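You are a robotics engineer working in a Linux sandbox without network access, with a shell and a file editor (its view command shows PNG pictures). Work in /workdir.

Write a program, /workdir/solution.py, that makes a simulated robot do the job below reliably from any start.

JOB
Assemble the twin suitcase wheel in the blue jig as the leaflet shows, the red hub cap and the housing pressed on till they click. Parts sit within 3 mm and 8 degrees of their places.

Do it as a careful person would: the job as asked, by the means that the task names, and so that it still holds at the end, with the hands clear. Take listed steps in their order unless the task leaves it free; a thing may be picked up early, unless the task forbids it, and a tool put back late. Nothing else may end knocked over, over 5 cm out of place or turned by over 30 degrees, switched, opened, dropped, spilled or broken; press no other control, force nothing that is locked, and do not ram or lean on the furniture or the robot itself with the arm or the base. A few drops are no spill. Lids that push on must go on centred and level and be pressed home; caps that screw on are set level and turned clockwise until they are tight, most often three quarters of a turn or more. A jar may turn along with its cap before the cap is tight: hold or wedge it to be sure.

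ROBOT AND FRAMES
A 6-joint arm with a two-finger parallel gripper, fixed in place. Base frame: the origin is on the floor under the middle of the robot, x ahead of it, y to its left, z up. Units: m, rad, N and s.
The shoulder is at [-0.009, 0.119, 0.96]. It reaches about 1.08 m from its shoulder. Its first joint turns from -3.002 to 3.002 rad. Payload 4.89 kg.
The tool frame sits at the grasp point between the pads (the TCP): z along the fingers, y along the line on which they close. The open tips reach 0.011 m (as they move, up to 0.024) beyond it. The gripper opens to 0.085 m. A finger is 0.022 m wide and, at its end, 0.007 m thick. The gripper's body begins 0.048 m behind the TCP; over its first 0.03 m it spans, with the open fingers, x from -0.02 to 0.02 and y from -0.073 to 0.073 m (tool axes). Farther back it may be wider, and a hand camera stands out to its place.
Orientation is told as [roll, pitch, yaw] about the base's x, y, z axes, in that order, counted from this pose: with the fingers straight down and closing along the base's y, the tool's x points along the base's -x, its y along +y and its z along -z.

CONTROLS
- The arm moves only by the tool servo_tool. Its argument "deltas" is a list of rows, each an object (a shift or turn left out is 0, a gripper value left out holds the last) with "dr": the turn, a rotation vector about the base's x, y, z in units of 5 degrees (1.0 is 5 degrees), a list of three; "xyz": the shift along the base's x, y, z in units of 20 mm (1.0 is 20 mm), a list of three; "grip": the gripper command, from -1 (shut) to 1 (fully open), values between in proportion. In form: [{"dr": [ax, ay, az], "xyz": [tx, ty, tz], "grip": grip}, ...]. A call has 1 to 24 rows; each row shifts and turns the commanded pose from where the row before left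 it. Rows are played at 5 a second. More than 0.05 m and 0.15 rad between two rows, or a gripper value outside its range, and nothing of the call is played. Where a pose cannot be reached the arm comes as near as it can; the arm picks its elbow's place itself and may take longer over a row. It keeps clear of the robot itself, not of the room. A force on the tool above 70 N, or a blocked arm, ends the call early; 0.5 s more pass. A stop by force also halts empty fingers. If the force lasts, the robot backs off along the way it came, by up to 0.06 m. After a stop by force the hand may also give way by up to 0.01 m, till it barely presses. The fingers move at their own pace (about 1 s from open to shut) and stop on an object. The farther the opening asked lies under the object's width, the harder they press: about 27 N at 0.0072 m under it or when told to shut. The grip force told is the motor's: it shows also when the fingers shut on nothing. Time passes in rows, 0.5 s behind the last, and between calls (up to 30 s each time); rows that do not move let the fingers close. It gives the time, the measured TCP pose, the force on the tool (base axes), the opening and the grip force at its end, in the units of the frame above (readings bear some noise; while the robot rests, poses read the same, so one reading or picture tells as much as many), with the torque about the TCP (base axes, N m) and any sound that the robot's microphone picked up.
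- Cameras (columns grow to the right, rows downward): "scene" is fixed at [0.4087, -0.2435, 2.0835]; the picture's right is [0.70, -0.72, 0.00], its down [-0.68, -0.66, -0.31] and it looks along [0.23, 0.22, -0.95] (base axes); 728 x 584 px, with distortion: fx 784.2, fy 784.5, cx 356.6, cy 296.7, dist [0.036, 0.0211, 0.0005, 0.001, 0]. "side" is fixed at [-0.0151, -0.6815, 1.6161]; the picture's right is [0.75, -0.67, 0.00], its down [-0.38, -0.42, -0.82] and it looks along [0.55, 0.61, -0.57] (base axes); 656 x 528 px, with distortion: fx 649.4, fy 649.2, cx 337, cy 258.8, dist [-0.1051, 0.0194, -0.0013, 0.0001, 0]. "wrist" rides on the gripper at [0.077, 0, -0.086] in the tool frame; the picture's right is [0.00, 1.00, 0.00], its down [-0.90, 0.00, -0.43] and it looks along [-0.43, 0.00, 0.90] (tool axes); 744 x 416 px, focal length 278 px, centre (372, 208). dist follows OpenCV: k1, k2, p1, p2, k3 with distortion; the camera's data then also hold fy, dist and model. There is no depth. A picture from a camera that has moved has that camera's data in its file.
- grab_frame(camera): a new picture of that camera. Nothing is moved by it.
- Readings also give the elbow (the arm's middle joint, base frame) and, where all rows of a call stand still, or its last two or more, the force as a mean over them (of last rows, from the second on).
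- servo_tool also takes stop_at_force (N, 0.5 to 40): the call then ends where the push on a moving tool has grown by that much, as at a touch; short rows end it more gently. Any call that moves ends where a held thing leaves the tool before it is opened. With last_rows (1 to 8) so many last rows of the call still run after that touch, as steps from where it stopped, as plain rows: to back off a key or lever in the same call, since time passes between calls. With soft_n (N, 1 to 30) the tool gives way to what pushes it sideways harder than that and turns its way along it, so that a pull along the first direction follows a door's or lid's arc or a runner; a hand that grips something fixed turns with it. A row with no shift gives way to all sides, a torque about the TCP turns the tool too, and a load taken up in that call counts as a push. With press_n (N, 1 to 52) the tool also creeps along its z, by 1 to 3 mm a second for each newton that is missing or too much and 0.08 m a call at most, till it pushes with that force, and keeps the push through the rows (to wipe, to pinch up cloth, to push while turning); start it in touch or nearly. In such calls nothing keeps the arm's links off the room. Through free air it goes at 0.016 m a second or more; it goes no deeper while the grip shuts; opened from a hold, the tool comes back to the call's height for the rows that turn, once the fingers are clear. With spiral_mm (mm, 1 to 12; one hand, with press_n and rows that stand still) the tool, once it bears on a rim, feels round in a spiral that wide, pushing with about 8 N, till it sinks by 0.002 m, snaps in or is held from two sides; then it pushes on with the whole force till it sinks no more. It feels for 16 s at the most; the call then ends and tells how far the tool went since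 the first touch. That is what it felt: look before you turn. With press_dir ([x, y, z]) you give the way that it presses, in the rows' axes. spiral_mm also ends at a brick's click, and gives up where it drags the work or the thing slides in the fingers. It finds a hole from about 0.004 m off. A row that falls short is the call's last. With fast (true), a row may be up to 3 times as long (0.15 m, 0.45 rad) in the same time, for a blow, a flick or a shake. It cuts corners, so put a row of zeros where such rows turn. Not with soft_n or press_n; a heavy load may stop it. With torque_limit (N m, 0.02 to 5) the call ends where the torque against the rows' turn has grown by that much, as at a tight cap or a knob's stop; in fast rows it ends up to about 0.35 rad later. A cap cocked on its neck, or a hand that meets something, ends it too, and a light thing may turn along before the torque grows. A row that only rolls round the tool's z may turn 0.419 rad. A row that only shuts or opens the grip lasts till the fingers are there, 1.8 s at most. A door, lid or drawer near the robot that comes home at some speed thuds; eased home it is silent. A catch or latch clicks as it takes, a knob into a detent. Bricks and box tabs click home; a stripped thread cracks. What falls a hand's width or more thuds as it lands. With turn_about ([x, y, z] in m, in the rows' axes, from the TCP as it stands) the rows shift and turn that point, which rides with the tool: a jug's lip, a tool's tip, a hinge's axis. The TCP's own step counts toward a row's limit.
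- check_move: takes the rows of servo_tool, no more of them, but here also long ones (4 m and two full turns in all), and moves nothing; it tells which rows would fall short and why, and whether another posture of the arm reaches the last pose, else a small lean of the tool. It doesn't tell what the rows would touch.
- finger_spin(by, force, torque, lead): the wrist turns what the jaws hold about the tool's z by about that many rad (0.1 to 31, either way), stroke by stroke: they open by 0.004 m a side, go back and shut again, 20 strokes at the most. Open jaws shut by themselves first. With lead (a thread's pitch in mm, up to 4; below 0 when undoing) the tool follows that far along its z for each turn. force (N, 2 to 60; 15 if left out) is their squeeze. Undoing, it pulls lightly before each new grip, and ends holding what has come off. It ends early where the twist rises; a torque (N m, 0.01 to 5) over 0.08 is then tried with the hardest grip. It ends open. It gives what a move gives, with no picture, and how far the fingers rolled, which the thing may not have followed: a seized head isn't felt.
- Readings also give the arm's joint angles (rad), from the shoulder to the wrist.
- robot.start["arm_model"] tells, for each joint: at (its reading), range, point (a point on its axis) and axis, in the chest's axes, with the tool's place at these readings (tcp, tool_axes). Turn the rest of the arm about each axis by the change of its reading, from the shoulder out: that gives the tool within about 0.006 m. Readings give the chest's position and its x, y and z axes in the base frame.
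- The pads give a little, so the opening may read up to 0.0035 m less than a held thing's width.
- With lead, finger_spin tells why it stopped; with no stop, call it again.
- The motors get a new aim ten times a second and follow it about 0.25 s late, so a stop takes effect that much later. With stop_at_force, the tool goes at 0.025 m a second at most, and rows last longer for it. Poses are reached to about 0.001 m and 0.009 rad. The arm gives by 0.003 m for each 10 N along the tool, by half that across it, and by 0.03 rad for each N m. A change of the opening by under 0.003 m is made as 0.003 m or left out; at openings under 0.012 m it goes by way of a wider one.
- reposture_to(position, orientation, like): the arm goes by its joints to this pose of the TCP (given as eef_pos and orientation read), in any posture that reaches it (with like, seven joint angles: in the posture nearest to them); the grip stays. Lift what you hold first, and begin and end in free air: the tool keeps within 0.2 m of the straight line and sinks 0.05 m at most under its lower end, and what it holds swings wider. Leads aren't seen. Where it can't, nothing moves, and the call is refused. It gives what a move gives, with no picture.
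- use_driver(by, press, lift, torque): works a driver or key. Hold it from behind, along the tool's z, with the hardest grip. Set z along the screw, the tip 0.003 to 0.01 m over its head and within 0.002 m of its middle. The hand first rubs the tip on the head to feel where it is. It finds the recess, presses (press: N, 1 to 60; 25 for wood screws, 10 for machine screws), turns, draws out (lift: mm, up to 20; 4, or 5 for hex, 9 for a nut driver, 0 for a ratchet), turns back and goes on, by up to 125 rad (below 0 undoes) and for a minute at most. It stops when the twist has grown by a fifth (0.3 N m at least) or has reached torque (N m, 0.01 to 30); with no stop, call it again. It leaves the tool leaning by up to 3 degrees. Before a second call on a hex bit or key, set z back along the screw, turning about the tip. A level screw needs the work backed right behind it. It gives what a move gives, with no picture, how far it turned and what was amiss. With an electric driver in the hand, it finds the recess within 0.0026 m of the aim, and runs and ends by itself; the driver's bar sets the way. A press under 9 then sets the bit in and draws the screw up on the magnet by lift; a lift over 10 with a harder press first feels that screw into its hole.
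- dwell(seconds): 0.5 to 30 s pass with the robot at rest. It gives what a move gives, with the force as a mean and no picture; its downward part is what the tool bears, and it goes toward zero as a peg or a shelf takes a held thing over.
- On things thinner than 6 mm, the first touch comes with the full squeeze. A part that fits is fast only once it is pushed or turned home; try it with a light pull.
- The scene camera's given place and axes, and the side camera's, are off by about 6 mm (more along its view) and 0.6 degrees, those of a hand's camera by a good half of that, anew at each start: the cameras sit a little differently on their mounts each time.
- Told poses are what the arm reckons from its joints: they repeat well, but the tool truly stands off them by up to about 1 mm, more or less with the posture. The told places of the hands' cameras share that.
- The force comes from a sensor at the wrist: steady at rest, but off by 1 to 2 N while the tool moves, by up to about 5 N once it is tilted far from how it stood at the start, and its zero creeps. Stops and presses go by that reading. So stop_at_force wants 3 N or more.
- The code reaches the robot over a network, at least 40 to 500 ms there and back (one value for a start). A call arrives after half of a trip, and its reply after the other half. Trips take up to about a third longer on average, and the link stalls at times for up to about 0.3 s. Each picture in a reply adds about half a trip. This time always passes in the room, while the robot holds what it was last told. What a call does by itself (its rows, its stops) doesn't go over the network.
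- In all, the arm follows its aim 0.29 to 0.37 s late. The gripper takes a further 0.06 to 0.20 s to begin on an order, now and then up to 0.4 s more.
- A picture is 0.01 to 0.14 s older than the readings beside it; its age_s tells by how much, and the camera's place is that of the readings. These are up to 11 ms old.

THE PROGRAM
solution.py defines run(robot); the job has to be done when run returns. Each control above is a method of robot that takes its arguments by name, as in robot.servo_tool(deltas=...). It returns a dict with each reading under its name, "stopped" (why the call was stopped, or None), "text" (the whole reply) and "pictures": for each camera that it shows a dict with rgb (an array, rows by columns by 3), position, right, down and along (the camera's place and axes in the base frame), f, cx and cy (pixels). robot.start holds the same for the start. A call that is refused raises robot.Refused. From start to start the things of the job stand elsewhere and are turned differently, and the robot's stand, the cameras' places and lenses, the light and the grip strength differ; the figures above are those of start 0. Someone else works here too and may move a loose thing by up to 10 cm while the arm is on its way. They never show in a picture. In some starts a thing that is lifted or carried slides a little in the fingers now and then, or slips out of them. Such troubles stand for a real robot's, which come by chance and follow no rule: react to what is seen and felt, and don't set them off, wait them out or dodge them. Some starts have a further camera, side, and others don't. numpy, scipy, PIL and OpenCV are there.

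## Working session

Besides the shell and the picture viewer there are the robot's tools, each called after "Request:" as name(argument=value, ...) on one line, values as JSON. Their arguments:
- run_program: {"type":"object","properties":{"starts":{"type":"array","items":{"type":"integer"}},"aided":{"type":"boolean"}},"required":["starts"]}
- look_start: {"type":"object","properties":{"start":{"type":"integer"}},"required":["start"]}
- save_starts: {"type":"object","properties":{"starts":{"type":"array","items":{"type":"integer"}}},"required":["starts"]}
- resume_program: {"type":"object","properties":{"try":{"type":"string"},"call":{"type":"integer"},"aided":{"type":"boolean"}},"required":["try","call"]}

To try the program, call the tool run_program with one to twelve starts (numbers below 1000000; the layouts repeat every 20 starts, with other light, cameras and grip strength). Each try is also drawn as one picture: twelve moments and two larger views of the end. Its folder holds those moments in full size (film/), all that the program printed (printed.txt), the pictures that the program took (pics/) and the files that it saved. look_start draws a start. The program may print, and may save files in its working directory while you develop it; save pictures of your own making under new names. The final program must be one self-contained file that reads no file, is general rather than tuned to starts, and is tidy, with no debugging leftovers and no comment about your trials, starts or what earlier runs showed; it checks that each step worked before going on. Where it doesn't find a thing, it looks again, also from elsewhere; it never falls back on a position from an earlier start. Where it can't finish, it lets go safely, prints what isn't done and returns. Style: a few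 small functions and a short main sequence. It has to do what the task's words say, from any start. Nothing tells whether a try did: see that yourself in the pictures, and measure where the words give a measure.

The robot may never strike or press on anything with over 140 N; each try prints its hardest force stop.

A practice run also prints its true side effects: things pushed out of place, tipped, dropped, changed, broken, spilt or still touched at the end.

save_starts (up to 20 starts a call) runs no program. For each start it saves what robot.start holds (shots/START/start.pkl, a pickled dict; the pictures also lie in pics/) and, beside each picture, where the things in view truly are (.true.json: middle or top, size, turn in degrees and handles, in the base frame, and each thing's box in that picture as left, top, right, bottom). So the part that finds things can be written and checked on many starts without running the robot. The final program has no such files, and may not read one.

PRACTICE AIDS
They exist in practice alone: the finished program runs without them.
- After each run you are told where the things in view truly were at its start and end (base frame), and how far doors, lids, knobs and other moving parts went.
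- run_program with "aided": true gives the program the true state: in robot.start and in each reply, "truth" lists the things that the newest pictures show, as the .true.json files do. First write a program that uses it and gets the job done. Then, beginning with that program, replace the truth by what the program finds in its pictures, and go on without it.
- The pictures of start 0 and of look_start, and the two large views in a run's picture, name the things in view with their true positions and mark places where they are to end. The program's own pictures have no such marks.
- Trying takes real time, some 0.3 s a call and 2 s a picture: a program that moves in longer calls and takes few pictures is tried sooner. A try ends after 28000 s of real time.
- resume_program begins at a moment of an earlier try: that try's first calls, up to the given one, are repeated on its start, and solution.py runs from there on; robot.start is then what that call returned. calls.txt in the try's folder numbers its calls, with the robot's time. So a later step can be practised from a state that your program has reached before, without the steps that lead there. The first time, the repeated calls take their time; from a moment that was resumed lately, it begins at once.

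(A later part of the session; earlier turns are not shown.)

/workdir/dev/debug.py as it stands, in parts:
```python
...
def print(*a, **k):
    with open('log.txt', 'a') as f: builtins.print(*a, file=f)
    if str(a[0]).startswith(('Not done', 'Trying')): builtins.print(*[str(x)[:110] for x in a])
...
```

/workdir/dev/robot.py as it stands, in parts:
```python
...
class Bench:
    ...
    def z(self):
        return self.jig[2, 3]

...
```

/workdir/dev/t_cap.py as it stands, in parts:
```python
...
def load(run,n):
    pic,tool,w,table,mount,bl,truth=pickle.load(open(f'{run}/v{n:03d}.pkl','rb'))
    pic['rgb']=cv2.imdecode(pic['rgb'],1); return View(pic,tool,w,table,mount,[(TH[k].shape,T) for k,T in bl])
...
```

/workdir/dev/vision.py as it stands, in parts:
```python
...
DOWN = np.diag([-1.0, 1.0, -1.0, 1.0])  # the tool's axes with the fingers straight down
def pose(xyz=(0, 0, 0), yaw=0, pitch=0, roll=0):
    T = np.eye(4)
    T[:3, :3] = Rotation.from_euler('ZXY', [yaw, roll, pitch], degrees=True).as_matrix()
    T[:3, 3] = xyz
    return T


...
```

```bash
cd /workdir && cat dev/build.sh dev/rec.sh dev/sum.sh; sh dev/rec.sh runs/028_start172 runs/028_start174; tail -50 runs/028_start174/log.txt | cut -c1-220
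```

```text
cd /workdir; if [ "$1" = final ]; then cat dev/vision.py dev/robot.py > solution.py; else cat dev/vision.py dev/robot.py dev/debug.py "$@" > solution.py; fi; python -c "import solution"
# condensed recovery log: one line for each drop
for d in "$@"; do echo "== $d"; grep "^MEAS\|^PLAN\|^Trying\|^DROP\|^short\|^Not done\|^Done\|^SLID\|Traceback" $d/log.txt | awk '/^DROP/{p=1; printf "\n%s:", $2} /^short/{if(p) printf " ON"; p=0} /^MEAS.*none/{printf " none"} /^MEAS/&&p&&!/none/{match($0,/q=[0-9.]*/); printf " %s:%s", $2, substr($0,RSTART+3,RLENGTH-3)} /^PLAN/&&p{printf "%s", ($0~/final/)?"F":"*"} /^Trying/{printf " <%s>", substr($0,15,45)} /^SLID/{printf " slid"} /^Not done|^Done|Traceback/{printf "\n%s\n", substr($0,1,100)}'; done
for d in "$@"; do echo "== $d: short $(grep "^short" $d/log.txt | tr '\n' ' ' | sed 's/short //g')| q $(grep "^MEAS" $d/log.txt | sed 's/.*none.*/none/; s/.* q=0\([0-9.]*\).*/\1/' | tr '\n' ' ')| on $(grep "FIT is_on" $d/log.txt | sed 's/.* q=0*\([0-9.]*\).*/\1/' | tr '\n' ' ')| snap $(grep 'snap' $d/log.txt | sed "s/ *do #[0-9]* \([a-z_]*\) {'[a-z_]*': \([^}]*\)}.*/\1:\2/" | tr '\n' ' ')| $(tail -5 $d/log.txt | grep -o '^Done\|^Not done')"; grep "^SLID\|^Trying\|left the tool\|thud\|Traceback\|out of reach\|blocked" $d/log.txt | sed 's/ F=.*w=/ w=/' | cut -c1-170; done
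== runs/028_start172

axle: v24:.85F ON
wheel: v43:.88F ON <the fork has moved or was missed> <the fork has moved or was missed> <the fork has moved or was missed>
fork: v104:.59* <stopped in row 6: the held thing left the too> v120:.62* v124:.62* v128:.61F ON
wheel: v147:.86F ON
hub: v166:.90* v170:.00F ON
thrust: none none none none none none none none none
Not done: the thrust bearing was not found. Still to put on: thrust bearing, housing
== runs/028_start174

axle: v28:.63* <stopped in row 6: the arm was blocked (forear>
Not done: stopped in row 6: the arm was blocked (forearm on something outside); the commanded pose i
FIT is_on v16 axle pin q=0.32 moved=[-1.1  1.6  1.6][-0.5  0.4 -0. ] c=[669.5 112.  785.1] ypr=[-0.  0. -1.] 
FIT is_on v16 axle pin q=0.22 moved=[-1.3  2.3  1.2][ 1.8  1.1 -0. ] c=[669.6 111.6 786.7] ypr=[-0.  1.  2.] 
  mv #73 look_from  t=121.8 p=[662.9  70.6 854.3] a=[ 70.  -14.9  -0.2] F=[0.6, 1.0, 1.9] w=85.1 
FIT is_on v17 axle pin q=0.45 moved=[-0.2 -1.6  0.3][-0.3 -0.5  0. ] c=[669.9 108.7 783.8] ypr=[-0. -1. -0.] 
FIT is_on v17 axle pin q=0.47 moved=[-0.2 -1.7 -1.6][-0.2 -0.5  0. ] c=[669.9 108.6 783.9] ypr=[-0. -1. -0.] 
  mv #76 look_from  t=126.5 p=[ 662.9   70.5 1032. ] a=[ 69.8 -14.9  -0.2] F=[-0.6, 0.2, 1.3] w=85.1 
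  mv #77 look_from  t=129.5 p=[ 540.5  230.3 1032.2] a=[-0.1 -0.2 -0.2] F=[0.9, 0.0, 0.6] w=85.1 
  mv #80 look_from  t=133.6 p=[ 741.2  230.  1031. ] a=[-0.   0.1  0.2] F=[0.1, 0.6, 0.8] w=85.1 
  mv #83 look_from  t=138.1 p=[ 741.3  -60.3 1031.4] a=[-0.  -0.   0.3] F=[0.6, 0.7, 1.6] w=85.1 
  mv #86 look_from  t=142.1 p=[ 540.7  -59.8 1031.4] a=[ 0.  -0.1  0.2] F=[0.6, 0.6, 1.1] w=85.1 
  mv #89 look_from  t=146.6 p=[ 540.9  230.2 1031.5] a=[-0.1  0.1 -0.4] F=[0.1, -0.2, 1.2] w=85.1 
  mv #92 look_from  t=151.8 p=[ 740.4  230.4 1031.5] a=[-0.1  0.2 -0.3] F=[0.7, 0.2, 1.4] w=85.1 
  mv #95 look_from  t=157.3 p=[ 740.1  -60.2 1031.5] a=[-0.  -0.   0.2] F=[0.4, 0.6, 1.2] w=85.1 
  mv #98 look_from  t=162.0 p=[ 540.7  -59.8 1031. ] a=[ 0.  -0.1  0.1] F=[0.7, 0.0, 0.9] w=85.1 
  mv #101 look_from  t=167.7 p=[566.3 244.2 846.3] a=[80.1  0.1  0.1] F=[0.0, 0.1, 0.5] w=85.1 
  mv #104 look_from  t=172.4 p=[566.2 243.9 846.4] a=[-0.3 -0.1  0.2] F=[0.5, -0.6, 1.4] w=85.1 
  mv #107 look_from  t=176.8 p=[566.1 243.8 846.3] a=[-79.8  -0.    0.2] F=[0.6, 0.7, 0.5] w=85.1 
MEAS v28 axle pin q=0.63 c=[602.8 245.7 749.2] ypr=[-153.  180.  -81.]  low=0.0 10s
PLAN [-63. -20.  -0.] w 8 cost 1.66 down 1.39 [-0. 70.  0.] off 0.08 2s
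  mv #110 pick  t=187.2 p=[592.4 267.3 852.2] a=[-62.6 -20.    0.1] F=[-0.9, -1.0, -0.5] w=85.1 
  do #111 pick {'grip': 22} t=189.0 p=[592.3 267.2 852.1] a=[-62.6 -20.    0.1] F=[-0.8, -0.9, -0.8] w=22.4 
  mv #112 pick  t=190.2 p=[591.1 266.6 820.8] a=[-62.7 -20.1   0. ] F=[-0.4, -0.6, -0.2] w=22.4 
  mv #113 pick  t=191.2 p=[591.1 266.6 820.8] a=[-62.7 -20.    0.1] F=[-0.4, -0.6, -0.4] w=22.4 
  mv #114 pick  t=192.3 p=[591.4 267.6 822. ] a=[-62.7 -20.    0.1] F=[-0.5, -0.4, -0.7] w=22.4 
  mv #115 pick  t=193.3 p=[592.5 267.2 820.9] a=[-62.7 -20.    0.1] F=[-0.5, -0.7, -0.6] w=22.4 
FIT pick v29 axle pin q=0.86 moved=[ 0.   0.7 -0.2][-0.  0. -0.] c=[603.  245.4 748.5] ypr=[-153. -180.  -81.] 
  do #118 pick {'stop_at_force': 6} t=197.8 p=[599.8 250.2 769.4] a=[-62.7 -20.    0.1] F=[-0.8, -0.2, -0.4] w=22.4 
  do #119 pick {'grip': 0} t=199.4 p=[599.8 250.2 769.4] a=[-62.7 -20.    0.1] F=[-0.8, 0.0, -0.4] w=8.0 
  mv #120 lift  t=201.0 p=[600.  250.1 784.4] a=[-62.7 -20.    0. ] F=[-0.7, -1.0, -1.4] w=8.0 
  mv #121 lift  t=203.0 p=[599.8 250.2 873. ] a=[-62.6 -20.   -0.5] F=[-0.1, -0.1, -1.4] w=8.0 
  chk every row is in reach
  mv #123 lay_down  t=207.1 p=[598.9 318.1 873.6] a=[-114.9   26.    -0.4] F=[-0.1, 0.2, 2.1] w=8.0 
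  mv #124 lay_down  t=209.2 p=[597.9 317.5 873. ] a=[-115.    70.    -0.2] F=[1.1, 2.2, 3.5] w=8.0 
  do #125 lay_down {'stop_at_force': 5} t=212.9 p=[594.2 319.9 839.8] a=[-115.    70.2    0.4] F=[0.8, 2.1, 2.5] w=8.0 ['the forearm leant on something, up to 71 N', 'hardest press of base, trunk or arm so far: 70 N', 's
Trying again: stopped in row 6: the arm was blocked (forearm on something outside); the commanded pose is now the measured one
  do #126 lift  t=214.5 p=[594.  320.3 854.8] a=[-115.    70.2    0.4] F=[0.8, 2.1, 3.4] w=8.0 ['hardest press of base, trunk or arm so far: 70 N', 'stops so far: 1']
  do #127 lift  t=215.8 p=[593.9 320.2 873.4] a=[-115.    70.3    0.4] F=[1.1, 2.7, 2.5] w=8.0 ['hardest press of base, trunk or arm so far: 70 N', 'stops so far: 1']
  chk every row is in reach
  do #129 lay_down  t=218.6 p=[594.2 319.9 873.8] a=[-115.3   25.8    0.6] F=[1.2, 0.6, 1.6] w=8.0 ['hardest press of base, trunk or arm so far: 70 N', 'stops so far: 1']
  do #130 lay_down  t=219.6 p=[597.7 317.6 872.3] a=[-114.7   25.8    0. ] F=[1.2, 0.8, 2.5] w=8.0 ['hardest press of base, trunk or arm so far: 70 N', 'stops so far: 1']
  do #131 lay_down  t=221.6 p=[597.6 317.6 873.6] a=[-115.   70.    0.] F=[1.1, 3.2, 3.2] w=8.0 ['hardest press of base, trunk or arm so far: 70 N', 'stops so far: 1']
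  do #132 lay_down {'stop_at_force': 5} t=225.5 p=[593.4 320.3 839.9] a=[-115.    70.2    0.7] F=[1.4, 1.8, 2.8] w=8.0 ['the forearm leant on something, up to 71 N', 'hardest press of base, trunk or arm so far: 70 N', 's
Not done: stopped in row 6: the arm was blocked (forearm on something outside); the commanded pose is now the measured one. Still to put on: axle pin, wheel, fork, wheel, hub cap, thrust bearing, housing
  do #133 lift  t=227.1 p=[593.3 320.5 855.5] a=[-115.    70.2    0.7] F=[1.1, 2.2, 2.9] w=8.0 ['hardest press of base, trunk or arm so far: 70 N', 'stops so far: 2']
  do #134 lift  t=228.3 p=[593.2 320.4 873. ] a=[-114.9   70.2    0.7] F=[0.6, 1.8, 2.9] w=8.0 ['hardest press of base, trunk or arm so far: 70 N', 'stops so far: 2']
  chk every row is in reach
  do #136 lay_down  t=231.1 p=[593.6 320.5 873.3] a=[-115.   26.    1.] F=[1.1, 0.1, 1.4] w=8.0 ['hardest press of base, trunk or arm so far: 70 N', 'stops so far: 2']
  do #137 lay_down  t=232.1 p=[597.6 317.3 872.9] a=[-114.9   25.9   -0.1] F=[0.6, 1.1, 2.4] w=8.0 ['hardest press of base, trunk or arm so far: 70 N', 'stops so far: 2']
  do #138 lay_down  t=234.3 p=[598.4 317.3 872.8] a=[-114.9   70.1   -0.1] F=[0.8, 2.4, 2.7] w=8.0 ['hardest press of base, trunk or arm so far: 70 N', 'stops so far: 2']
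  do #139 lay_down {'stop_at_force': 5} t=238.1 p=[593.6 320.3 840.2] a=[-115.    70.3    0.5] F=[0.7, 2.3, 3.7] w=8.0 ['the forearm leant on something, up to 71 N', 'hardest press of base, trunk or arm so far: 70 N', 's
```

```bash
cd /workdir && ls runs/028_start174 runs/028_start174/film; grep -n "forearm" -r runs/028_start174/calls.txt | head; cat dev/debug.py | head -120
```

```text
runs/028_start174:
calls.txt
film
film.png
fits.pkl
log.txt
pics
printed.txt
solution.py
v001.pkl
v002.pkl
v003.pkl
v004.pkl
v005.pkl
v006.pkl
v007.pkl
v008.pkl
v009.pkl
v010.pkl
v011.pkl
v012.pkl
v013.pkl
v014.pkl
v015.pkl
v016.pkl
v017.pkl
v018.pkl
v019.pkl
v020.pkl
v021.pkl
v022.pkl
v023.pkl
v024.pkl
v025.pkl
v026.pkl
v027.pkl
v028.pkl
v029.pkl

runs/028_start174/film:
00_0s.png
01_18s.png
02_36s.png
03_49s.png
04_66s.png
05_91s.png
06_109s.png
07_129s.png
08_157s.png
09_177s.png
10_209s.png
11_238s.png


# ======== debug wrapper
import pickle, sys, time
np.set_printoptions(precision=1, suppress=True, linewidth=200)
import builtins
def print(*a, **k):
    with open('log.txt', 'a') as f: builtins.print(*a, file=f)
    if str(a[0]).startswith(('Not done', 'Trying')): builtins.print(*[str(x)[:110] for x in a])
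_n = [0]; _truth = [None]; _calls = [0]
_SKIP = ('time_s','eef_pos','orientation','ft_force','ft_torque','gripper_width','grasp_force','joint angles','elbow','chest position','chest axes',"joints allow a turn about the tool's z of")
_ask = Arm.ask
def _who():
    f = sys._getframe(2)
    while f.f_code.co_name in ('servo', 'move', 'grip', 'settle', 'rise', 'travel', 'picture', '_dask', '_short'): f = f.f_back
    return f.f_code.co_name
def _dask(self, control, **a):
    r = _ask(self, control, **a); _calls[0] += 1
    if control == 'grab_frame':
        _truth[0] = r.get('truth'); return r
    if control == 'check_move':
        print('  chk', r['text'][:60]); return r
    self.reading = r
    extra = [l.replace('the force on the tool changed by as much as was asked', 'FS').split('; the commanded')[0][:150] for l in r['text'].split('\n') if l.split(':')[0] not in _SKIP and not l.startswith('mean force')]
    if control != 'dwell' or extra:
        opts = {k: v for k, v in a.items() if k not in ('deltas', 'press_dir')}
        if 'deltas' in a and 'grip' in a['deltas'][0]: opts['grip'] = round((a['deltas'][0]['grip'] + 1) * 42.5)
        print(f"  {'mv' if not (opts or extra) else 'do'} #{_calls[0]} {_who()} {opts or ''} t={r['time_s']} p={self.tool[:3,3]} a={angles_of(self.tool)} F={r['ft_force']} w={self.width:.1f}", extra or '')
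    return r
Arm.ask = _dask
_View = View.__init__
def _dview(self, picture, tool, width, table, mount, blockers=()):
    _View(self, picture, tool, width, table, mount, blockers); _n[0] += 1; self.n = _n[0]; self.truth = _truth[0]
    picture = dict(picture, rgb=cv2.imencode('.png', picture['rgb'])[1])
    pickle.dump((picture, tool, width, table, mount, [(_name(s), T) for s, T in blockers], _truth[0]), open(f'v{self.n:03d}.pkl', 'wb'))
View.__init__ = _dview
def _name(shape): return [t.name for t in (JIG, PIN, WHEEL, FORK, CAP, BEARING, HOUSING) if t.shape is shape][0]
_TN = {'wheel': 'suitcase wheel', 'fork': 'wheel fork', 'housing': 'wheel housing'}
_C = {'axle pin': (0, 0, 26), 'hub cap': (0, 0, 5.5), 'fork': (8, -26.5, 0), 'housing': (0, -15.5, 0)}
def _desc(name, T, v):
    c = apply(T, _C.get(name, (0, 0, 0)))
    tr = sorted([t for t in v.truth or [] if t['name'] == _TN.get(name, name)], key=lambda t: norm(np.array(t['centre']) * 1000 - c))
    return f"c={c} ypr={angles_of(T @ DOWN).round()} " + (f"err={c - np.array(tr[0]['centre']) * 1000} tilt={tr[0]['tilt']}" if tr else '')
_fit = fit
_fits = []; _qs = {}; _slid = []
def _keep(*row): _fits.append(row); pickle.dump(_fits, open('fits.pkl', 'wb'))
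def fit(views, shape, guess, frame, freedom, *a, **k):
    f = _fit(views, shape, guess, frame, freedom, *a, **k); name = _name(shape); v = views[-1]; who = sys._getframe(1).f_code.co_name
    if who == 'fits_near':
        _qs[tuple(f.pose[:2, 3].round(6))] = f.quality; return f
    if who == '<genexpr>':
        _slid.append(f); return f
    d = inv(frame) @ f.pose @ inv(guess) @ frame
    print(f"FIT {who} v{v.n} {name} q={f.quality:.2f} moved={d[:3,3]}{turn_of(d)} {_desc(name, f.pose, v)}")
    _keep(who, v.n, name, f.pose, f.quality)
    return f
_measure = measure
def measure(bench, views, thing, near):
    t0 = time.time(); _qs.clear(); T = _measure(bench, views, thing, near); v = views[-1]
    if T is None: print(f'MEAS v{v.n} {thing.name} none near {near} best q={max(_qs.values(), default=0):.2f}')
    else:
        q = _qs.get(tuple(T[:2, 3].round(6)), 0.6)
        print(f'MEAS v{v.n} {thing.name} q={q:.2f} {_desc(thing.name, T, v)} low={lowest(T, thing.shape.corners) - bench.z:.1f} {time.time() - t0:.0f}s')
        for v in views: _keep('measure', v.n, thing.name, T, q)
    return T
_plan = plan_grasp
def plan_grasp(bench, thing, T, views):
    t0 = time.time(); g = _plan(bench, thing, T, views); d = way_down(g)
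    print('PLAN', angles_of(g.tool).round(), 'w', g.width, 'cost %.2f' % grasp_cost(bench, g, views), 'final' if g.final else f'down {d[0]:.2f} {angles_of(d[1]).round()} off {g.cost:.2f}', f'{time.time() - t0:.0f}s')
    return g
_release = release
def release(bench):
    who = sys._getframe(1)
    if who.f_code.co_name == 'put_on':
        L = who.f_locals; print('short %.1f' % ((L['seat'] - bench.arm.tool @ L['held'])[:3, 3] @ L['way']))
    _release(bench)
_in_hand = in_hand
def in_hand(bench):
    _slid.clear(); old = bench.load.held
    try: return _in_hand(bench)
    finally:
        if _slid:
            f = max(_slid, key=lambda f: f.quality)
            if np.allclose(inv(bench.arm.tool) @ f.pose, bench.load.held): print(f'SLID q={f.quality:.2f}', (bench.load.held - old)[:3, 3], turn_of(bench.load.held @ inv(old)))
```

View /workdir/runs/028_start174/film/11_238s.png

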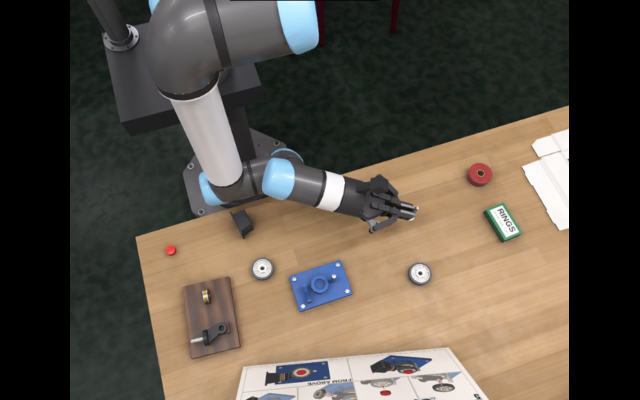

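```bash
cd /workdir && sed -n 120,145p runs/028_start174/calls.txt | cut -c1-260; cat runs/028_start174/printed.txt | head
```

```text
120 201.0 s servo_tool
121 203.0 s servo_tool
122 203.7 s check_move
123 207.1 s servo_tool
124 209.2 s servo_tool
125 212.9 s servo_tool
126 214.5 s servo_tool
127 215.8 s servo_tool
128 216.6 s check_move
129 218.6 s servo_tool
130 219.6 s servo_tool
131 221.6 s servo_tool
132 225.5 s servo_tool
133 227.1 s servo_tool
134 228.3 s servo_tool
135 229.1 s check_move
136 231.1 s servo_tool
137 232.1 s servo_tool
138 234.3 s servo_tool
139 238.1 s servo_tool
Trying again: stopped in row 6: the arm was blocked (forearm on something outside); the commanded pose is now the measured o
Not done: stopped in row 6: the arm was blocked (forearm on something outside); the commanded pose is now the  axle pin, wheel, fork, wheel, hub cap, thrust bearing, housing
```

```bash
cd /workdir && ls shots | head -3; python - <<'E'
import pickle, numpy as np, glob
np.set_printoptions(precision=4, suppress=True)
for s in sorted(glob.glob('shots/*/start.pkl'))[:3]:
    d=pickle.load(open(s,'rb'))
    print(s, {k:v for k,v in d.items() if k not in('pictures','text','arm_model')})
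    am=d['arm_model']
    print(am)
E
```

```text
0
1
10
shots/0/start.pkl {'stopped': None, 'time_s': 0.0, 'eef_pos': [0.3712, 0.3365, 1.0414], 'orientation': [0.002, 0.002, -0.002], 'ft_force': [0.0, 0.0, 0.0], 'ft_torque': [0.0, 0.0, 0.0], 'gripper_width': 0.0851, 'grasp_force': 0.1, 'joint angles': [0.527, -0.096, 0.0, 1.923, 1.827, 1.569, 0.529], 'elbow': [0.0209, -0.0149, 1.3828], 'chest position': [-0.0001, -0.0, 0.9599], 'chest axes': [[1.0, 0.0, 0.0], [0.0, 1.0, 0.0], [0.0, 0.0, 1.0]]}
{'at': [0.52639, -0.09652, 0.0, 1.92353, 1.82649, 1.56888, 0.52796], 'range': [[-2.96706, 2.96706], [-1.65806, 1.95477], [0.0, 0.0], [0.03491, 2.86234], [-1.15192, 4.76475], [-2.96706, 2.96706], [-3.05433, 3.05433]], 'point': [[0.06, 0.0, 0.0], [-0.0093, 0.1193, 0.0], [-0.0093, 0.1193, 0.0], [0.0211, -0.0145, 0.423], [0.3489, 0.176, 0.3237], [0.2851, 0.2858, 0.3237], [0.3715, 0.3362, 0.2237]], 'axis': [[0.0, 0.0, 1.0], [-0.5025, 0.8646, 0.0], [0.0, 0.0, 0.0], [-0.5025, 0.8646, 0.0], [0.5025, -0.8646, 0.0], [-0.8646, -0.5025, 0.0005], [-0.0013, 0.0014, -1.0]], 'slides': [False, False, False, False, False, False, False], 'tcp': [0.3713, 0.3364, 0.0816], 'tool_axes': [[-1.0, 0.0015, 0.0013], [0.0015, 1.0, 0.0013], [-0.0013, 0.0014, -1.0]]}
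shots/1/start.pkl {'stopped': None, 'time_s': 0.0, 'eef_pos': [0.6206, 0.0842, 1.0978], 'orientation': [0.0, 0.003, 0.001], 'ft_force': [0.0, 0.0, 0.0], 'ft_torque': [0.0, 0.0, 0.0], 'gripper_width': 0.0853, 'grasp_force': 0.0, 'joint angles': [-0.091, 0.145, 0.0, 1.529, 1.672, 1.571, -0.091], 'elbow': [0.1219, 0.001, 1.3811], 'chest position': [0.0, -0.0, 0.96], 'chest axes': [[1.0, 0.0004, 0.0], [-0.0004, 1.0, 0.0], [0.0, 0.0, 1.0]]}
{'at': [-0.09006, 0.14539, 0.0, 1.52856, 1.67133, 1.57149, -0.09146], 'range': [[-2.96706, 2.96706], [-1.65806, 1.95477], [0.0, 0.0], [0.03491, 2.86234], [-1.15192, 4.76475], [-2.96706, 2.96706], [-3.05433, 3.05433]], 'point': [[0.06, 0.0, 0.0], [0.0724, 0.1374, 0.0], [0.0724, 0.1374, 0.0], [0.122, 0.0014, 0.4205], [0.5103, -0.0336, 0.3801], [0.5217, 0.0929, 0.3801], [0.621, 0.0838, 0.2799]], 'axis': [[0.0, 0.0, 1.0], [0.0899, 0.996, 0.0], [0.0, 0.0, 0.0], [0.0899, 0.996, 0.0], [-0.0899, -0.996, 0.0], [-0.9959, 0.0899, 0.0027], [-0.0028, -0.0004, -1.0]], 'slides': [False, False, False, False, False, False, False], 'tcp': [0.6207, 0.0838, 0.1378], 'tool_axes': [[-1.0, -0.0015, 0.0028], [-0.0015, 1.0, -0.0004], [-0.0028, -0.0004, -1.0]]}
shots/10/start.pkl {'stopped': None, 'time_s': 0.0, 'eef_pos': [0.4022, -0.4444, 1.0272], 'orientation': [0.0, 0.0, 0.002], 'ft_force': [0.0, 0.0, 0.0], 'ft_torque': [0.0, 0.0, 0.0], 'gripper_width': 0.0852, 'grasp_force': 0.0, 'joint angles': [-1.155, 0.162, 0.0, 1.695, 1.857, 1.571, -1.157], 'elbow': [0.0941, -0.0601, 1.379], 'chest position': [0.0001, 0.0, 0.96], 'chest axes': [[1.0, 0.0004, 0.0], [-0.0004, 1.0, 0.0], [0.0, 0.0, 1.0]]}
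{'at': [-1.15593, 0.16179, 0.0, 1.69437, 1.85686, 1.57132, -1.1575], 'range': [[-2.96706, 2.96706], [-1.65806, 1.95477], [0.0, 0.0], [0.03491, 2.86234], [-1.15192, 4.76475], [-2.96706, 2.96706], [-3.05433, 3.05433]], 'point': [[0.06, 0.0, 0.0], [0.1863, 0.0556, 0.0], [0.1863, 0.0556, 0.0], [0.094, -0.0598, 0.4194], [0.2456, -0.4041, 0.3091], [0.3618, -0.3529, 0.3091], [0.4021, -0.4445, 0.2091]], 'axis': [[0.0, 0.0, 1.0], [0.9152, 0.403, 0.0], [0.0, 0.0, 0.0], [0.9152, 0.403, 0.0], [-0.9152, -0.403, 0.0], [-0.403, 0.9152, -0.0007], [-0.0002, -0.0008, -1.0]], 'slides': [False, False, False, False, False, False, False], 'tcp': [0.4021, -0.4446, 0.0671], 'tool_axes': [[-1.0, -0.0016, 0.0002], [-0.0016, 1.0, -0.0008], [-0.0002, -0.0008, -1.0]]}
```

```bash
cd /workdir && cat > solution.py <<'E'
import numpy as np
def run(robot):
    s = robot.start
    print({k: v for k, v in s.items() if k not in ('pictures', 'arm_model', 'text')})
    print(s['text'][-600:])
E
cat runs/028_start174/*.json 2>/dev/null | head -c 300; ls runs/028_start174/pics | head -3
```

```text
000_scene.json
000_scene.png
000_side.json
```

Request:
resume_program(try="028_start174", call=125)

```text
start 174: the program ran to its end; ended at 213 s after 0 calls; force stops 0; side effects: sw axle is still touched; picture: runs/029_start174/film.png
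truly, at the start (base frame, m): axle pin middle [0.553, 0.347, 0.766], turned 32.0 degrees; suitcase wheel middle [0.595, 0.003, 0.746], turned 84.0 degrees; suitcase wheel middle [0.715, 0.326, 0.746], turned 26.0 degrees; wheel fork middle [0.699, -0.136, 0.768], turned -5.0 degrees; thrust bearing middle [0.618, -0.124, 0.763], turned -5.0 degrees; hub cap middle [0.489, -0.179, 0.746], turned -154.0 degrees; wheel housing middle [0.482, -0.009, 0.76], turned 10.0 degrees
truly, at the end (base frame, m): axle pin middle [0.603, 0.339, 0.834], turned -57.0 degrees; suitcase wheel middle [0.595, 0.003, 0.746], turned 84.0 degrees; suitcase wheel middle [0.715, 0.326, 0.746], turned 26.0 degrees; wheel fork middle [0.699, -0.136, 0.768], turned -5.0 degrees; thrust bearing middle [0.618, -0.124, 0.763], turned -5.0 degrees; hub cap middle [0.489, -0.179, 0.746], turned -154.0 degrees; wheel housing middle [0.482, -0.009, 0.76], turned 10.0 degrees; packet of rings middle [0.665, 0.55, 0.75], turned 4.0 degrees; roll of webbing middle [0.54, 0.555, 0.75], turned -90.0 degrees; white card box inner wall middle [0.635, 0.689, 0.741], turned to -0.0 degrees (shut 90.0, open 0.0); leaflet middle [0.918, 0.093, 0.873], turned -103.0 degrees; white card box wall top middle [0.635, 0.717, 0.741], turned to -0.0 degrees (shut 90.0, open 0.0); white card box front wall middle [0.635, 0.746, 0.741], turned to -0.0 degrees (shut 90.0, open 0.0); white card box left front ear middle [0.518, 0.746, 0.741], turned to -0.0 degrees (shut 90.0, open 0.0)
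truly, parts that move: white card box inner wall turns from 90 (shut) to 0 (open) degrees: -0 at the start, -0 to -0 on the way, -0 at the end; white card box wall top turns from 90 (shut) to 0 (open) degrees: -0 at the start, -0 to -0 on the way, -0 at the end; white card box left front ear turns from 90 (shut) to 0 (open) degrees: -0 at the start, -0 to -0 on the way, -0 at the end; white card box front wall turns from 90 (shut) to 0 (open) degrees: -0 at the start, -0 to -0 on the way, -0 at the end; white card box right front ear turns from 90 (shut) to 0 (open) degrees: -0 at the start, -0 to -0 on the way, -0 at the end
{'stopped': 'stopped in row 6: the arm was blocked (forearm on something outside); the commanded pose is now the measured one', 'time_s': 212.9, 'eef_pos': [0.5941, 0.3201, 0.8399], 'orientation': [0.023, 1.225, -1.986], 'ft_force': [0.8, 2.1, 2.5], 'ft_torque': [-0.45, 0.18, -0.01], 'gripper_width': 0.008, 'grasp_force': 42.0, 'joint angles': [-0.045, 0.855, 0.0, 2.178, 3.852, 0.518, 2.45], 'elbow': [0.3811, -0.0081, 1.2389], "joints allow a turn about the tool's z of": [0.524, -5.411], 'the forearm leant on something, up to 71 N': '', 'chest position': [0.0001, -0.0001, 0.9601], 'chest axes': [[1.0, 0.0, 0.0], [0.0, 1.0, 0.0], [0.0, 0.0, 1.0]], 'hardest press of base, trunk or arm so far': '70 N', 'stops so far': 1, 'stopped in row 6': 'the arm was blocked (forearm on something outside); the commanded pose is now the measured one'}
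[0.023, 1.225, -1.986]
ft_force: [0.8, 2.1, 2.5]
ft_torque: [-0.45, 0.18, -0.01]
gripper_width: 0.008
grasp_force: 42.0
joint angles: [-0.045, 0.855, 0.0, 2.178, 3.852, 0.518, 2.45]
elbow: [0.3811, -0.0081, 1.2389]
joints allow a turn about the tool's z of: [0.524, -5.411]
the forearm leant on something, up to 71 N
chest position: [0.0001, -0.0001, 0.9601]
chest axes: [[1.0, 0.0, 0.0], [0.0, 1.0, 0.0], [0.0, 0.0, 1.0]]
hardest press of base, trunk or arm so far: 70 N
stops so far: 1
stopped in row 6: the arm was blocked (forearm on something outside); the commanded pose is now the measured one
```

```bash
cd /workdir && sh dev/build.sh final && cat > dev/t_fore.py <<'E'
import sys, re, glob, numpy as np
sys.path.insert(0,'/workdir')
from solution import *
rows=[]
for f in glob.glob('runs/*/log.txt'):
    for l in open(f):
        m=re.search(r'#\d+ (\w+) .*p=\[([^\]]*)\] a=\[([^\]]*)\]',l)
        if not m: continue
        try:
            p=np.array(m[2].split(),float); a=np.array(m[3].split(),float)
        except ValueError: continue
        T=pose(p,*a)@DOWN; z=T[:3,2]; w=p-242*z; d=w[:2]-(60,0)
        az=np.arctan2(d[1],d[0])-np.arcsin(133/norm(d)); r=np.array([np.cos(az),np.sin(az),0]); n=np.array([-r[1],r[0],0])
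        A=z@r; C=z[2]; ax=(-C*r+A*np.array([0,0,1]))/np.hypot(A,C)
        e=w-100*ax-127*n
        rows.append((e[2],e[0],e[1],m[1],f[5:-8],p,a,'blocked' in l))
rows.sort(key=lambda r:r[0])
seen=set()
for r in rows:
    k=(r[4],tuple((r[6]/10).round()))
    if k in seen: continue
    seen.add(k); print('%.0f (%.0f,%.0f)'%r[:3],*r[3:])
    if len(seen)>25: break
E
python dev/t_fore.py
```

```text
810 (463,-85) lay_down 028_start176 [672.6 220.5 759.9] [-1.151e+02  6.690e+01  1.000e-01] False
812 (397,-102) release 028_start177 [622.  195.8 761.4] [-1.152e+02  6.990e+01 -1.000e-01] False
819 (498,-130) release 025_start152 [722.  169.1 770.9] [-115.2   69.9   -0. ] False
822 (422,-107) lay_down 028_start177 [645.6 191.9 772.7] [-1.149e+02  7.000e+01  1.000e-01] False
824 (445,-148) lay_down 028_start172 [690.  131.9 765.3] [-115.    68.2   10. ] False
824 (446,-147) release 028_start172 [690.  132.2 764.2] [-114.8   67.8   10.1] False
827 (437,-143) lay_down 028_start175 [672.3 145.1 761.2] [-1.151e+02  6.990e+01  1.000e-01] False
847 (428,-166) lay_down 028_start175 [668.  112.7 761.8] [-1.149e+02  6.980e+01 -1.000e-01] False
848 (423,-10) lay_down 028_start174 [593.6 320.3 840.2] [-115.    70.3    0.5] True
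882 (423,-10) lift 028_start174 [593.2 320.4 873. ] [-114.9   70.2    0.7] False
894 (569,-72) lay_down 025_start156 [680.4 266.4 773. ] [-90.1  69.9   0.2] False
896 (571,-35) lay_down 021_start136 [679.9 311.3 792.6] [-90.2  70.1  -0. ] False
904 (420,-68) release 025_start154 [530.7 265.8 772.5] [-89.9  70.1   0.2] False
904 (392,-90) lay_down 027_start166 [504.8 236.9 761.2] [-90.1  70.    0.2] False
906 (543,-48) lay_down 015_start103 [ 561.7 -143.8  767.6] [69.7 69.5 -0. ] False
908 (492,-135) lay_down 026_start162 [605.1 189.7 761.2] [-90.1  70.    0.3] False
910 (515,-102) lay_down 028_start173 [631.3 219.5 762.5] [-90.   64.6  -0.1] False
912 (611,-10) release 015_start102 [612. -99. 764.] [70.  70.   0.2] False
914 (448,-108) lay_down 021_start121 [561.4 218.4 769.8] [-90.2  69.8   0.2] False
914 (417,-134) lay_down 026_start158 [529.6 185.6 761.3] [-90.2  70.2   0.1] False
915 (783,284) lay_down 028_start172 [805.1 201.1 762.3] [90.1 70.  -0.2] False
916 (469,-112) lay_down 027_start169 [580.1 215.4 772.4] [-89.9  70.   -0. ] False
922 (624,266) lay_down 028_start173 [630.  181.5 763.4] [90.  69.9  0.6] False
922 (492,-215) release 026_start160 [605.8  96.8 761. ] [-90.1  69.9  -0. ] False
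922 (687,-66) release 015_start103 [687.1 267.  762.5] [-70.2  70.1   0.1] False
923 (682,322) lay_down 028_start176 [679.5 235.8 762. ] [89.8 70.1  0.1] False
```

```bash
cd /workdir && grep -n "MEAS\|PLAN\|Trying\|DROP\|FIT pick\| pick {" runs/028_start172/log.txt | sed -n 18,70p | cut -c1-200; cat dev/exp_full.py
```

```text
90:  do #134 pick {'stop_at_force': 6} t=260.5 p=[830.1 232.7 764.1] a=[-15.2  -0.   -0.1] F=[0.1, 0.6, 0.8] w=63.3 
91:  do #135 pick {'grip': 0} t=262.9 p=[830.1 232.8 764.4] a=[-15.2  -0.    0. ] F=[0.4, 0.6, 1.0] w=49.2 
96:DROP wheel [814.5 176.1 858. ]
118:MEAS v43 wheel q=0.88 c=[803.5 137.6 747.6] ypr=[ 0. -0.  0.]  low=0.8 16s
119:PLAN [ 0. -0.  0.] w 49.5 cost 0.07 final 0s
121:  do #178 pick {'grip': 64} t=349.5 p=[804.  137.1 849.8] a=[ 0.   0.2 -0.2] F=[-0.4, 0.8, 0.0] w=63.3 
124:FIT pick v44 wheel q=0.82 moved=[0.2 0.2 0.4][-0. -0.  0.] c=[803.3 137.7 748. ] ypr=[90. -0. -0.] 
125:  do #183 pick {'stop_at_force': 6} t=357.2 p=[803.4 137.2 764. ] a=[ 0.  -0.3  0.3] F=[0.4, 0.8, 0.7] w=63.3 
126:  do #184 pick {'grip': 0} t=359.4 p=[803.4 137.2 764.4] a=[ 0.  -0.3  0.3] F=[0.4, 0.8, 0.4] w=49.5 
146:MEAS v50 fork q=0.65 c=[ 886.8 -213.6  768.7] ypr=[-3. -0.  0.]  low=11.8 36s
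147:PLAN [-93.   0.   0.] w 32 cost 0.62 final 0s
149:  do #213 pick {'grip': 46} t=443.9 p=[ 889.2 -223.5  873.7] a=[-92.3   0.1   0. ] F=[0.0, 1.5, -0.2] w=46.5 
152:FIT pick v51 fork q=0.66 moved=[-0.1 -0.  -0.5][ 0. -0.  0.] c=[ 886.7 -213.6  768.1] ypr=[-3. -0.  0.] 
153:  do #218 pick {'stop_at_force': 6} t=451.4 p=[ 889.5 -223.4  803.5] a=[-92.8  -0.3  -0.1] F=[0.3, 1.3, -0.1] w=46.5 ['stopped in row 11: FS']
154:Trying again: the fork has moved or was missed
176:MEAS v62 fork q=0.61 c=[ 845.7 -204.7  767.3] ypr=[-22. -22.  -4.]  low=11.8 26s
177:PLAN [-110.   -4.   22.] w 32 cost 0.83 final 0s
179:  do #256 pick {'grip': 46} t=544.1 p=[ 820.2 -199.9  868. ] a=[-110.5   -4.    22. ] F=[-1.5, -0.6, -1.2] w=46.5 
181:FIT pick v63 fork q=0.61 moved=[-0.2 -0.7 -1.1][ 0.  0. -0.] c=[ 845.7 -205.4  766.2] ypr=[-22. -22.  -4.] 
182:  do #260 pick {'stop_at_force': 6} t=550.1 p=[ 830.4 -205.7  808.9] a=[-110.5   -4.    21.8] F=[-1.6, 0.2, -0.5] w=46.5 ['stopped in row 8: FS']
183:Trying again: the fork has moved or was missed
205:MEAS v74 fork q=0.59 c=[ 845.7 -204.7  767. ] ypr=[-22. -21.  -4.]  low=11.5 21s
206:PLAN [-110.   -4.   21.] w 32 cost 1.51 final 1s
208:  do #298 pick {'grip': 46} t=640.5 p=[ 821.5 -200.2  868.3] a=[-110.7   -3.9   21.2] F=[-1.6, 0.0, -1.1] w=46.5 
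210:  do #300 pick {'stop_at_force': 6} t=644.5 p=[ 831.8 -207.1  808.9] a=[-110.7   -3.9   21.2] F=[-1.7, -0.5, -1.0] w=46.5 ['stopped in row 9: FS']
211:Trying again: the fork has moved or was missed
233:MEAS v85 fork q=0.62 c=[ 845.6 -204.7  767.1] ypr=[-22. -22.  -4.]  low=11.6 25s
234:PLAN [-22. -10.  -4.] w 7.6 cost 1.70 down 1.03 [-0. -8. -5.] off 0.08 2s
236:  do #338 pick {'grip': 22} t=739.4 p=[ 831.3 -199.2  884.8] a=[-22.  -10.1  -4.1] F=[-0.5, 0.2, -0.3] w=21.9 
241:  do #343 pick {'stop_at_force': 6} t=747.3 p=[ 839.3 -207.   800.7] a=[-22.6 -10.1  -4.1] F=[-0.3, 0.3, 0.3] w=21.9 
242:  do #344 pick {'grip': 0} t=749.0 p=[ 839.3 -207.   800.9] a=[-22.6 -10.1  -4.1] F=[-0.7, 0.1, 0.5] w=8.7 
256:MEAS v88 fork q=0.60 c=[ 704.  -209.9  755.5] ypr=[  0. -20.  -5.]  low=0.0 18s
257:PLAN [-88.  -5.  20.] w 32 cost 0.76 final 0s
259:  do #365 pick {'grip': 46} t=805.3 p=[ 681.7 -213.5  857.1] a=[-87.8  -5.7  19.9] F=[-1.6, -0.2, -1.0] w=45.6 
262:FIT pick v89 fork q=0.65 moved=[-0.1 -0.2 -0.3][0. 0. 0.] c=[ 704.  -210.1  755.2] ypr=[  0. -20.  -5.] 
263:  do #370 pick {'stop_at_force': 6} t=812.8 p=[ 700.  -217.6  775.5] a=[-88.1  -5.   19.9] F=[-1.5, 0.4, -1.1] w=45.6 
264:  do #371 pick {'grip': 0} t=814.6 p=[ 699.9 -217.7  775.6] a=[-88.   -5.1  19.9] F=[-1.4, 0.2, -0.8] w=32.1 
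267:DROP fork [ 699.9 -217.7  868.1]
293:MEAS v104 fork q=0.59 c=[ 641.7 -229.7  755.5] ypr=[  73. -160.   -5.]  low=0.0 23s
294:PLAN [73.  0. -5.] w 7.6 cost 3.87 down 2.73 [-0. 70. 10.] off 0.18 1s
296:  do #424 pick {'grip': 22} t=979.6 p=[ 641.8 -228.9  876.2] a=[73.   0.2 -5. ] F=[-0.3, 0.7, -1.2] w=21.6 
299:FIT pick v105 fork q=0.62 moved=[-0.6  0.3  0.9][-0.  0.  0.] c=[ 641.5 -229.4  754.5] ypr=[  73. -160.   -5.] 
300:  do #429 pick {'stop_at_force': 6} t=987.3 p=[ 645.4 -228.9  790.3] a=[72.9 -0.3 -4.9] F=[0.1, 0.7, -0.3] w=21.6 
301:  do #430 pick {'grip': 0} t=989.1 p=[ 645.4 -228.9  790.3] a=[72.9 -0.3 -4.9] F=[0.1, 0.6, -0.1] w=8.7 
304:Trying again: stopped in row 6: the held thing left the tool; the commanded pose is now the measured one
330:MEAS v120 fork q=0.62 c=[ 625.1 -207.5  755.5] ypr=[  85. -158.   -3.]  low=0.0 23s
331:PLAN [85. -0. -3.] w 7.6 cost 3.75 down 2.73 [-0. 68. 10.] off 0.18 1s
333:  do #482 pick {'grip': 22} t=1148.8 p=[ 626.3 -206.3  874.7] a=[84.8 -0.1 -3.4] F=[0.2, 0.3, -1.2] w=21.6 
338:FIT pick v121 fork q=0.58 moved=[-1.4  0.3  1.6][0. 0. 0.] c=[ 625.  -206.8  753.4] ypr=[  85. -158.   -3.] 
339:  do #489 pick {'stop_at_force': 6} t=1158.7 p=[ 630.8 -206.4  789.8] a=[84.8 -0.  -3. ] F=[0.9, 0.1, -0.6] w=21.6 
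340:  do #490 pick {'grip': 0} t=1160.5 p=[ 630.7 -206.4  789.8] a=[84.8 -0.  -3. ] F=[1.1, 0.0, -0.5] w=8.7 
358:MEAS v124 fork q=0.62 c=[711.9 158.4 755.8] ypr=[-117.  -88.    9.]  low=0.0 26s
359:PLAN [-117.  -10.    9.] w 7.6 cost 1.96 down 1.19 [-0. 58. -5.] off 0.15 1s

_put_on = put_on; _dropped = set(); _rng = [None]
def put_on(bench, step):
    if id(step) in _dropped: return _put_on(bench, step)
    _dropped.add(id(step)); rng = _rng[0]; arm = bench.arm; seat, way = step.seat(bench.jig)
    w = bench.load.width + 6
    if rng.uniform() < 0.4:
        arm.rise(arm.aim[2, 3] + rng.uniform(20, 60)); u = np.array([0, 0, 0.7])
    else:
        z = lift(bench); goal = pose(-(step.depth + 6) * way) @ seat @ inv(bench.load.held); goal[2, 3] = z
        f = rng.uniform(0, 0.7); a0, a1 = angles_of(arm.aim), angles_of(goal); d = goal[:3, 3] - arm.aim[:3, 3]
        arm.move(pose(arm.aim[:3, 3] + f * d, *(a0 + f * (a1 - a0))) @ DOWN); u = d / norm(d) * rng.uniform(0.3, 1.2)
    arm.servo([{'xyz': u.tolist(), 'grip': w / 42.5 - 1}] * 3); arm.aim = arm.tool
    arm.ask('dwell', seconds=1); print('DROP', step.thing.name, arm.tool[:3, 3])
    raise Trouble('test drop')
_run = run; _print = print
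def print(*a, **k):
    if 'test drop' not in str(a): _print(*a, **k)
def run(robot):
    _rng[0] = np.random.default_rng(int(robot.start['pictures']['wrist']['rgb'].sum()) % 99973); _run(robot)
```

```bash
cd /workdir && cat dev/crops.py; S=110,80,2 python dev/crops.py 172:865,-210,765:48,49,50,51,60,61,62,63
```

```text
"""crops.py RUN x,y,z n,n,.. [hw hh sc] : crops round a point, with the fits drawn"""
import sys; sys.path.insert(0,'/workdir/dev')
from ov import *
import os; out=[]; hw,hh,sc=eval(os.environ.get("S","90,70,2"))
for spec in sys.argv[1:]:
    r,p,ns=spec.split(':'); run=sorted(glob.glob(f'/workdir/runs/*{r}'))[-1]; p=[float(x) for x in p.split(',')]; fits=pickle.load(open(run+'/fits.pkl','rb')); row=[]
    for n in map(int,ns.split(',')):
        v=load(run,n); im=crop(v,[(TH[f[2]].shape,f[3]) for f in fits if f[1]==n],v.project([p])[0],hw,hh,sc); cv2.putText(im,f'{r}:{n}',(3,14),0,.5,(0,255,255)); row.append(im)
    out.append(np.hstack(row))
w=max(o.shape[1] for o in out); cv2.imwrite('/workdir/view/a.png',np.vstack([np.pad(o,((0,0),(0,w-o.shape[1]),(0,0))) for o in out]))
```

```bash
cd /workdir && python - <<'E'
import cv2, numpy as np
im=cv2.imread('view/a.png'); w=im.shape[1]//2
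cv2.imwrite('view/a.png', np.vstack([im[:,:w], im[:,w:]]))
E
sed -n 146,157p runs/028_start172/log.txt | cut -c1-200
```

```text
MEAS v50 fork q=0.65 c=[ 886.8 -213.6  768.7] ypr=[-3. -0.  0.]  low=11.8 36s
PLAN [-93.   0.   0.] w 32 cost 0.62 final 0s
  mv #212 pick  t=442.1 p=[ 889.2 -223.4  873.8] a=[-92.4   0.2  -0.1] F=[0.2, 1.5, -0.3] w=85.2 
  do #213 pick {'grip': 46} t=443.9 p=[ 889.2 -223.5  873.7] a=[-92.3   0.1   0. ] F=[0.0, 1.5, -0.2] w=46.5 
  mv #214 pick  t=445.2 p=[ 890.2 -223.3  842.9] a=[-92.3   0.2   0. ] F=[0.9, 0.9, 0.4] w=46.5 
  mv #215 pick  t=446.4 p=[ 889.5 -223.4  842.8] a=[-92.3   0.1   0. ] F=[0.8, 1.0, 0.5] w=46.5 
FIT pick v51 fork q=0.66 moved=[-0.1 -0.  -0.5][ 0. -0.  0.] c=[ 886.7 -213.6  768.1] ypr=[-3. -0.  0.] 
  do #218 pick {'stop_at_force': 6} t=451.4 p=[ 889.5 -223.4  803.5] a=[-92.8  -0.3  -0.1] F=[0.3, 1.3, -0.1] w=46.5 ['stopped in row 11: FS']
Trying again: the fork has moved or was missed
  do #219 release {'grip': 46} t=452.6 p=[ 889.6 -222.4  803.7] a=[-92.8  -0.3  -0.1] F=[0.1, 1.3, 0.0] w=46.5 
  mv #220 let_go  t=454.8 p=[ 889.5 -222.5  891.4] a=[-92.8  -0.3  -0.1] F=[0.4, 0.8, -0.8] w=46.5 
  do #221 look_from {'grip': 85} t=456.5 p=[ 889.5 -222.5  891.2] a=[-92.8  -0.3  -0.1] F=[0.7, 0.7, -0.6] w=85.2 
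```

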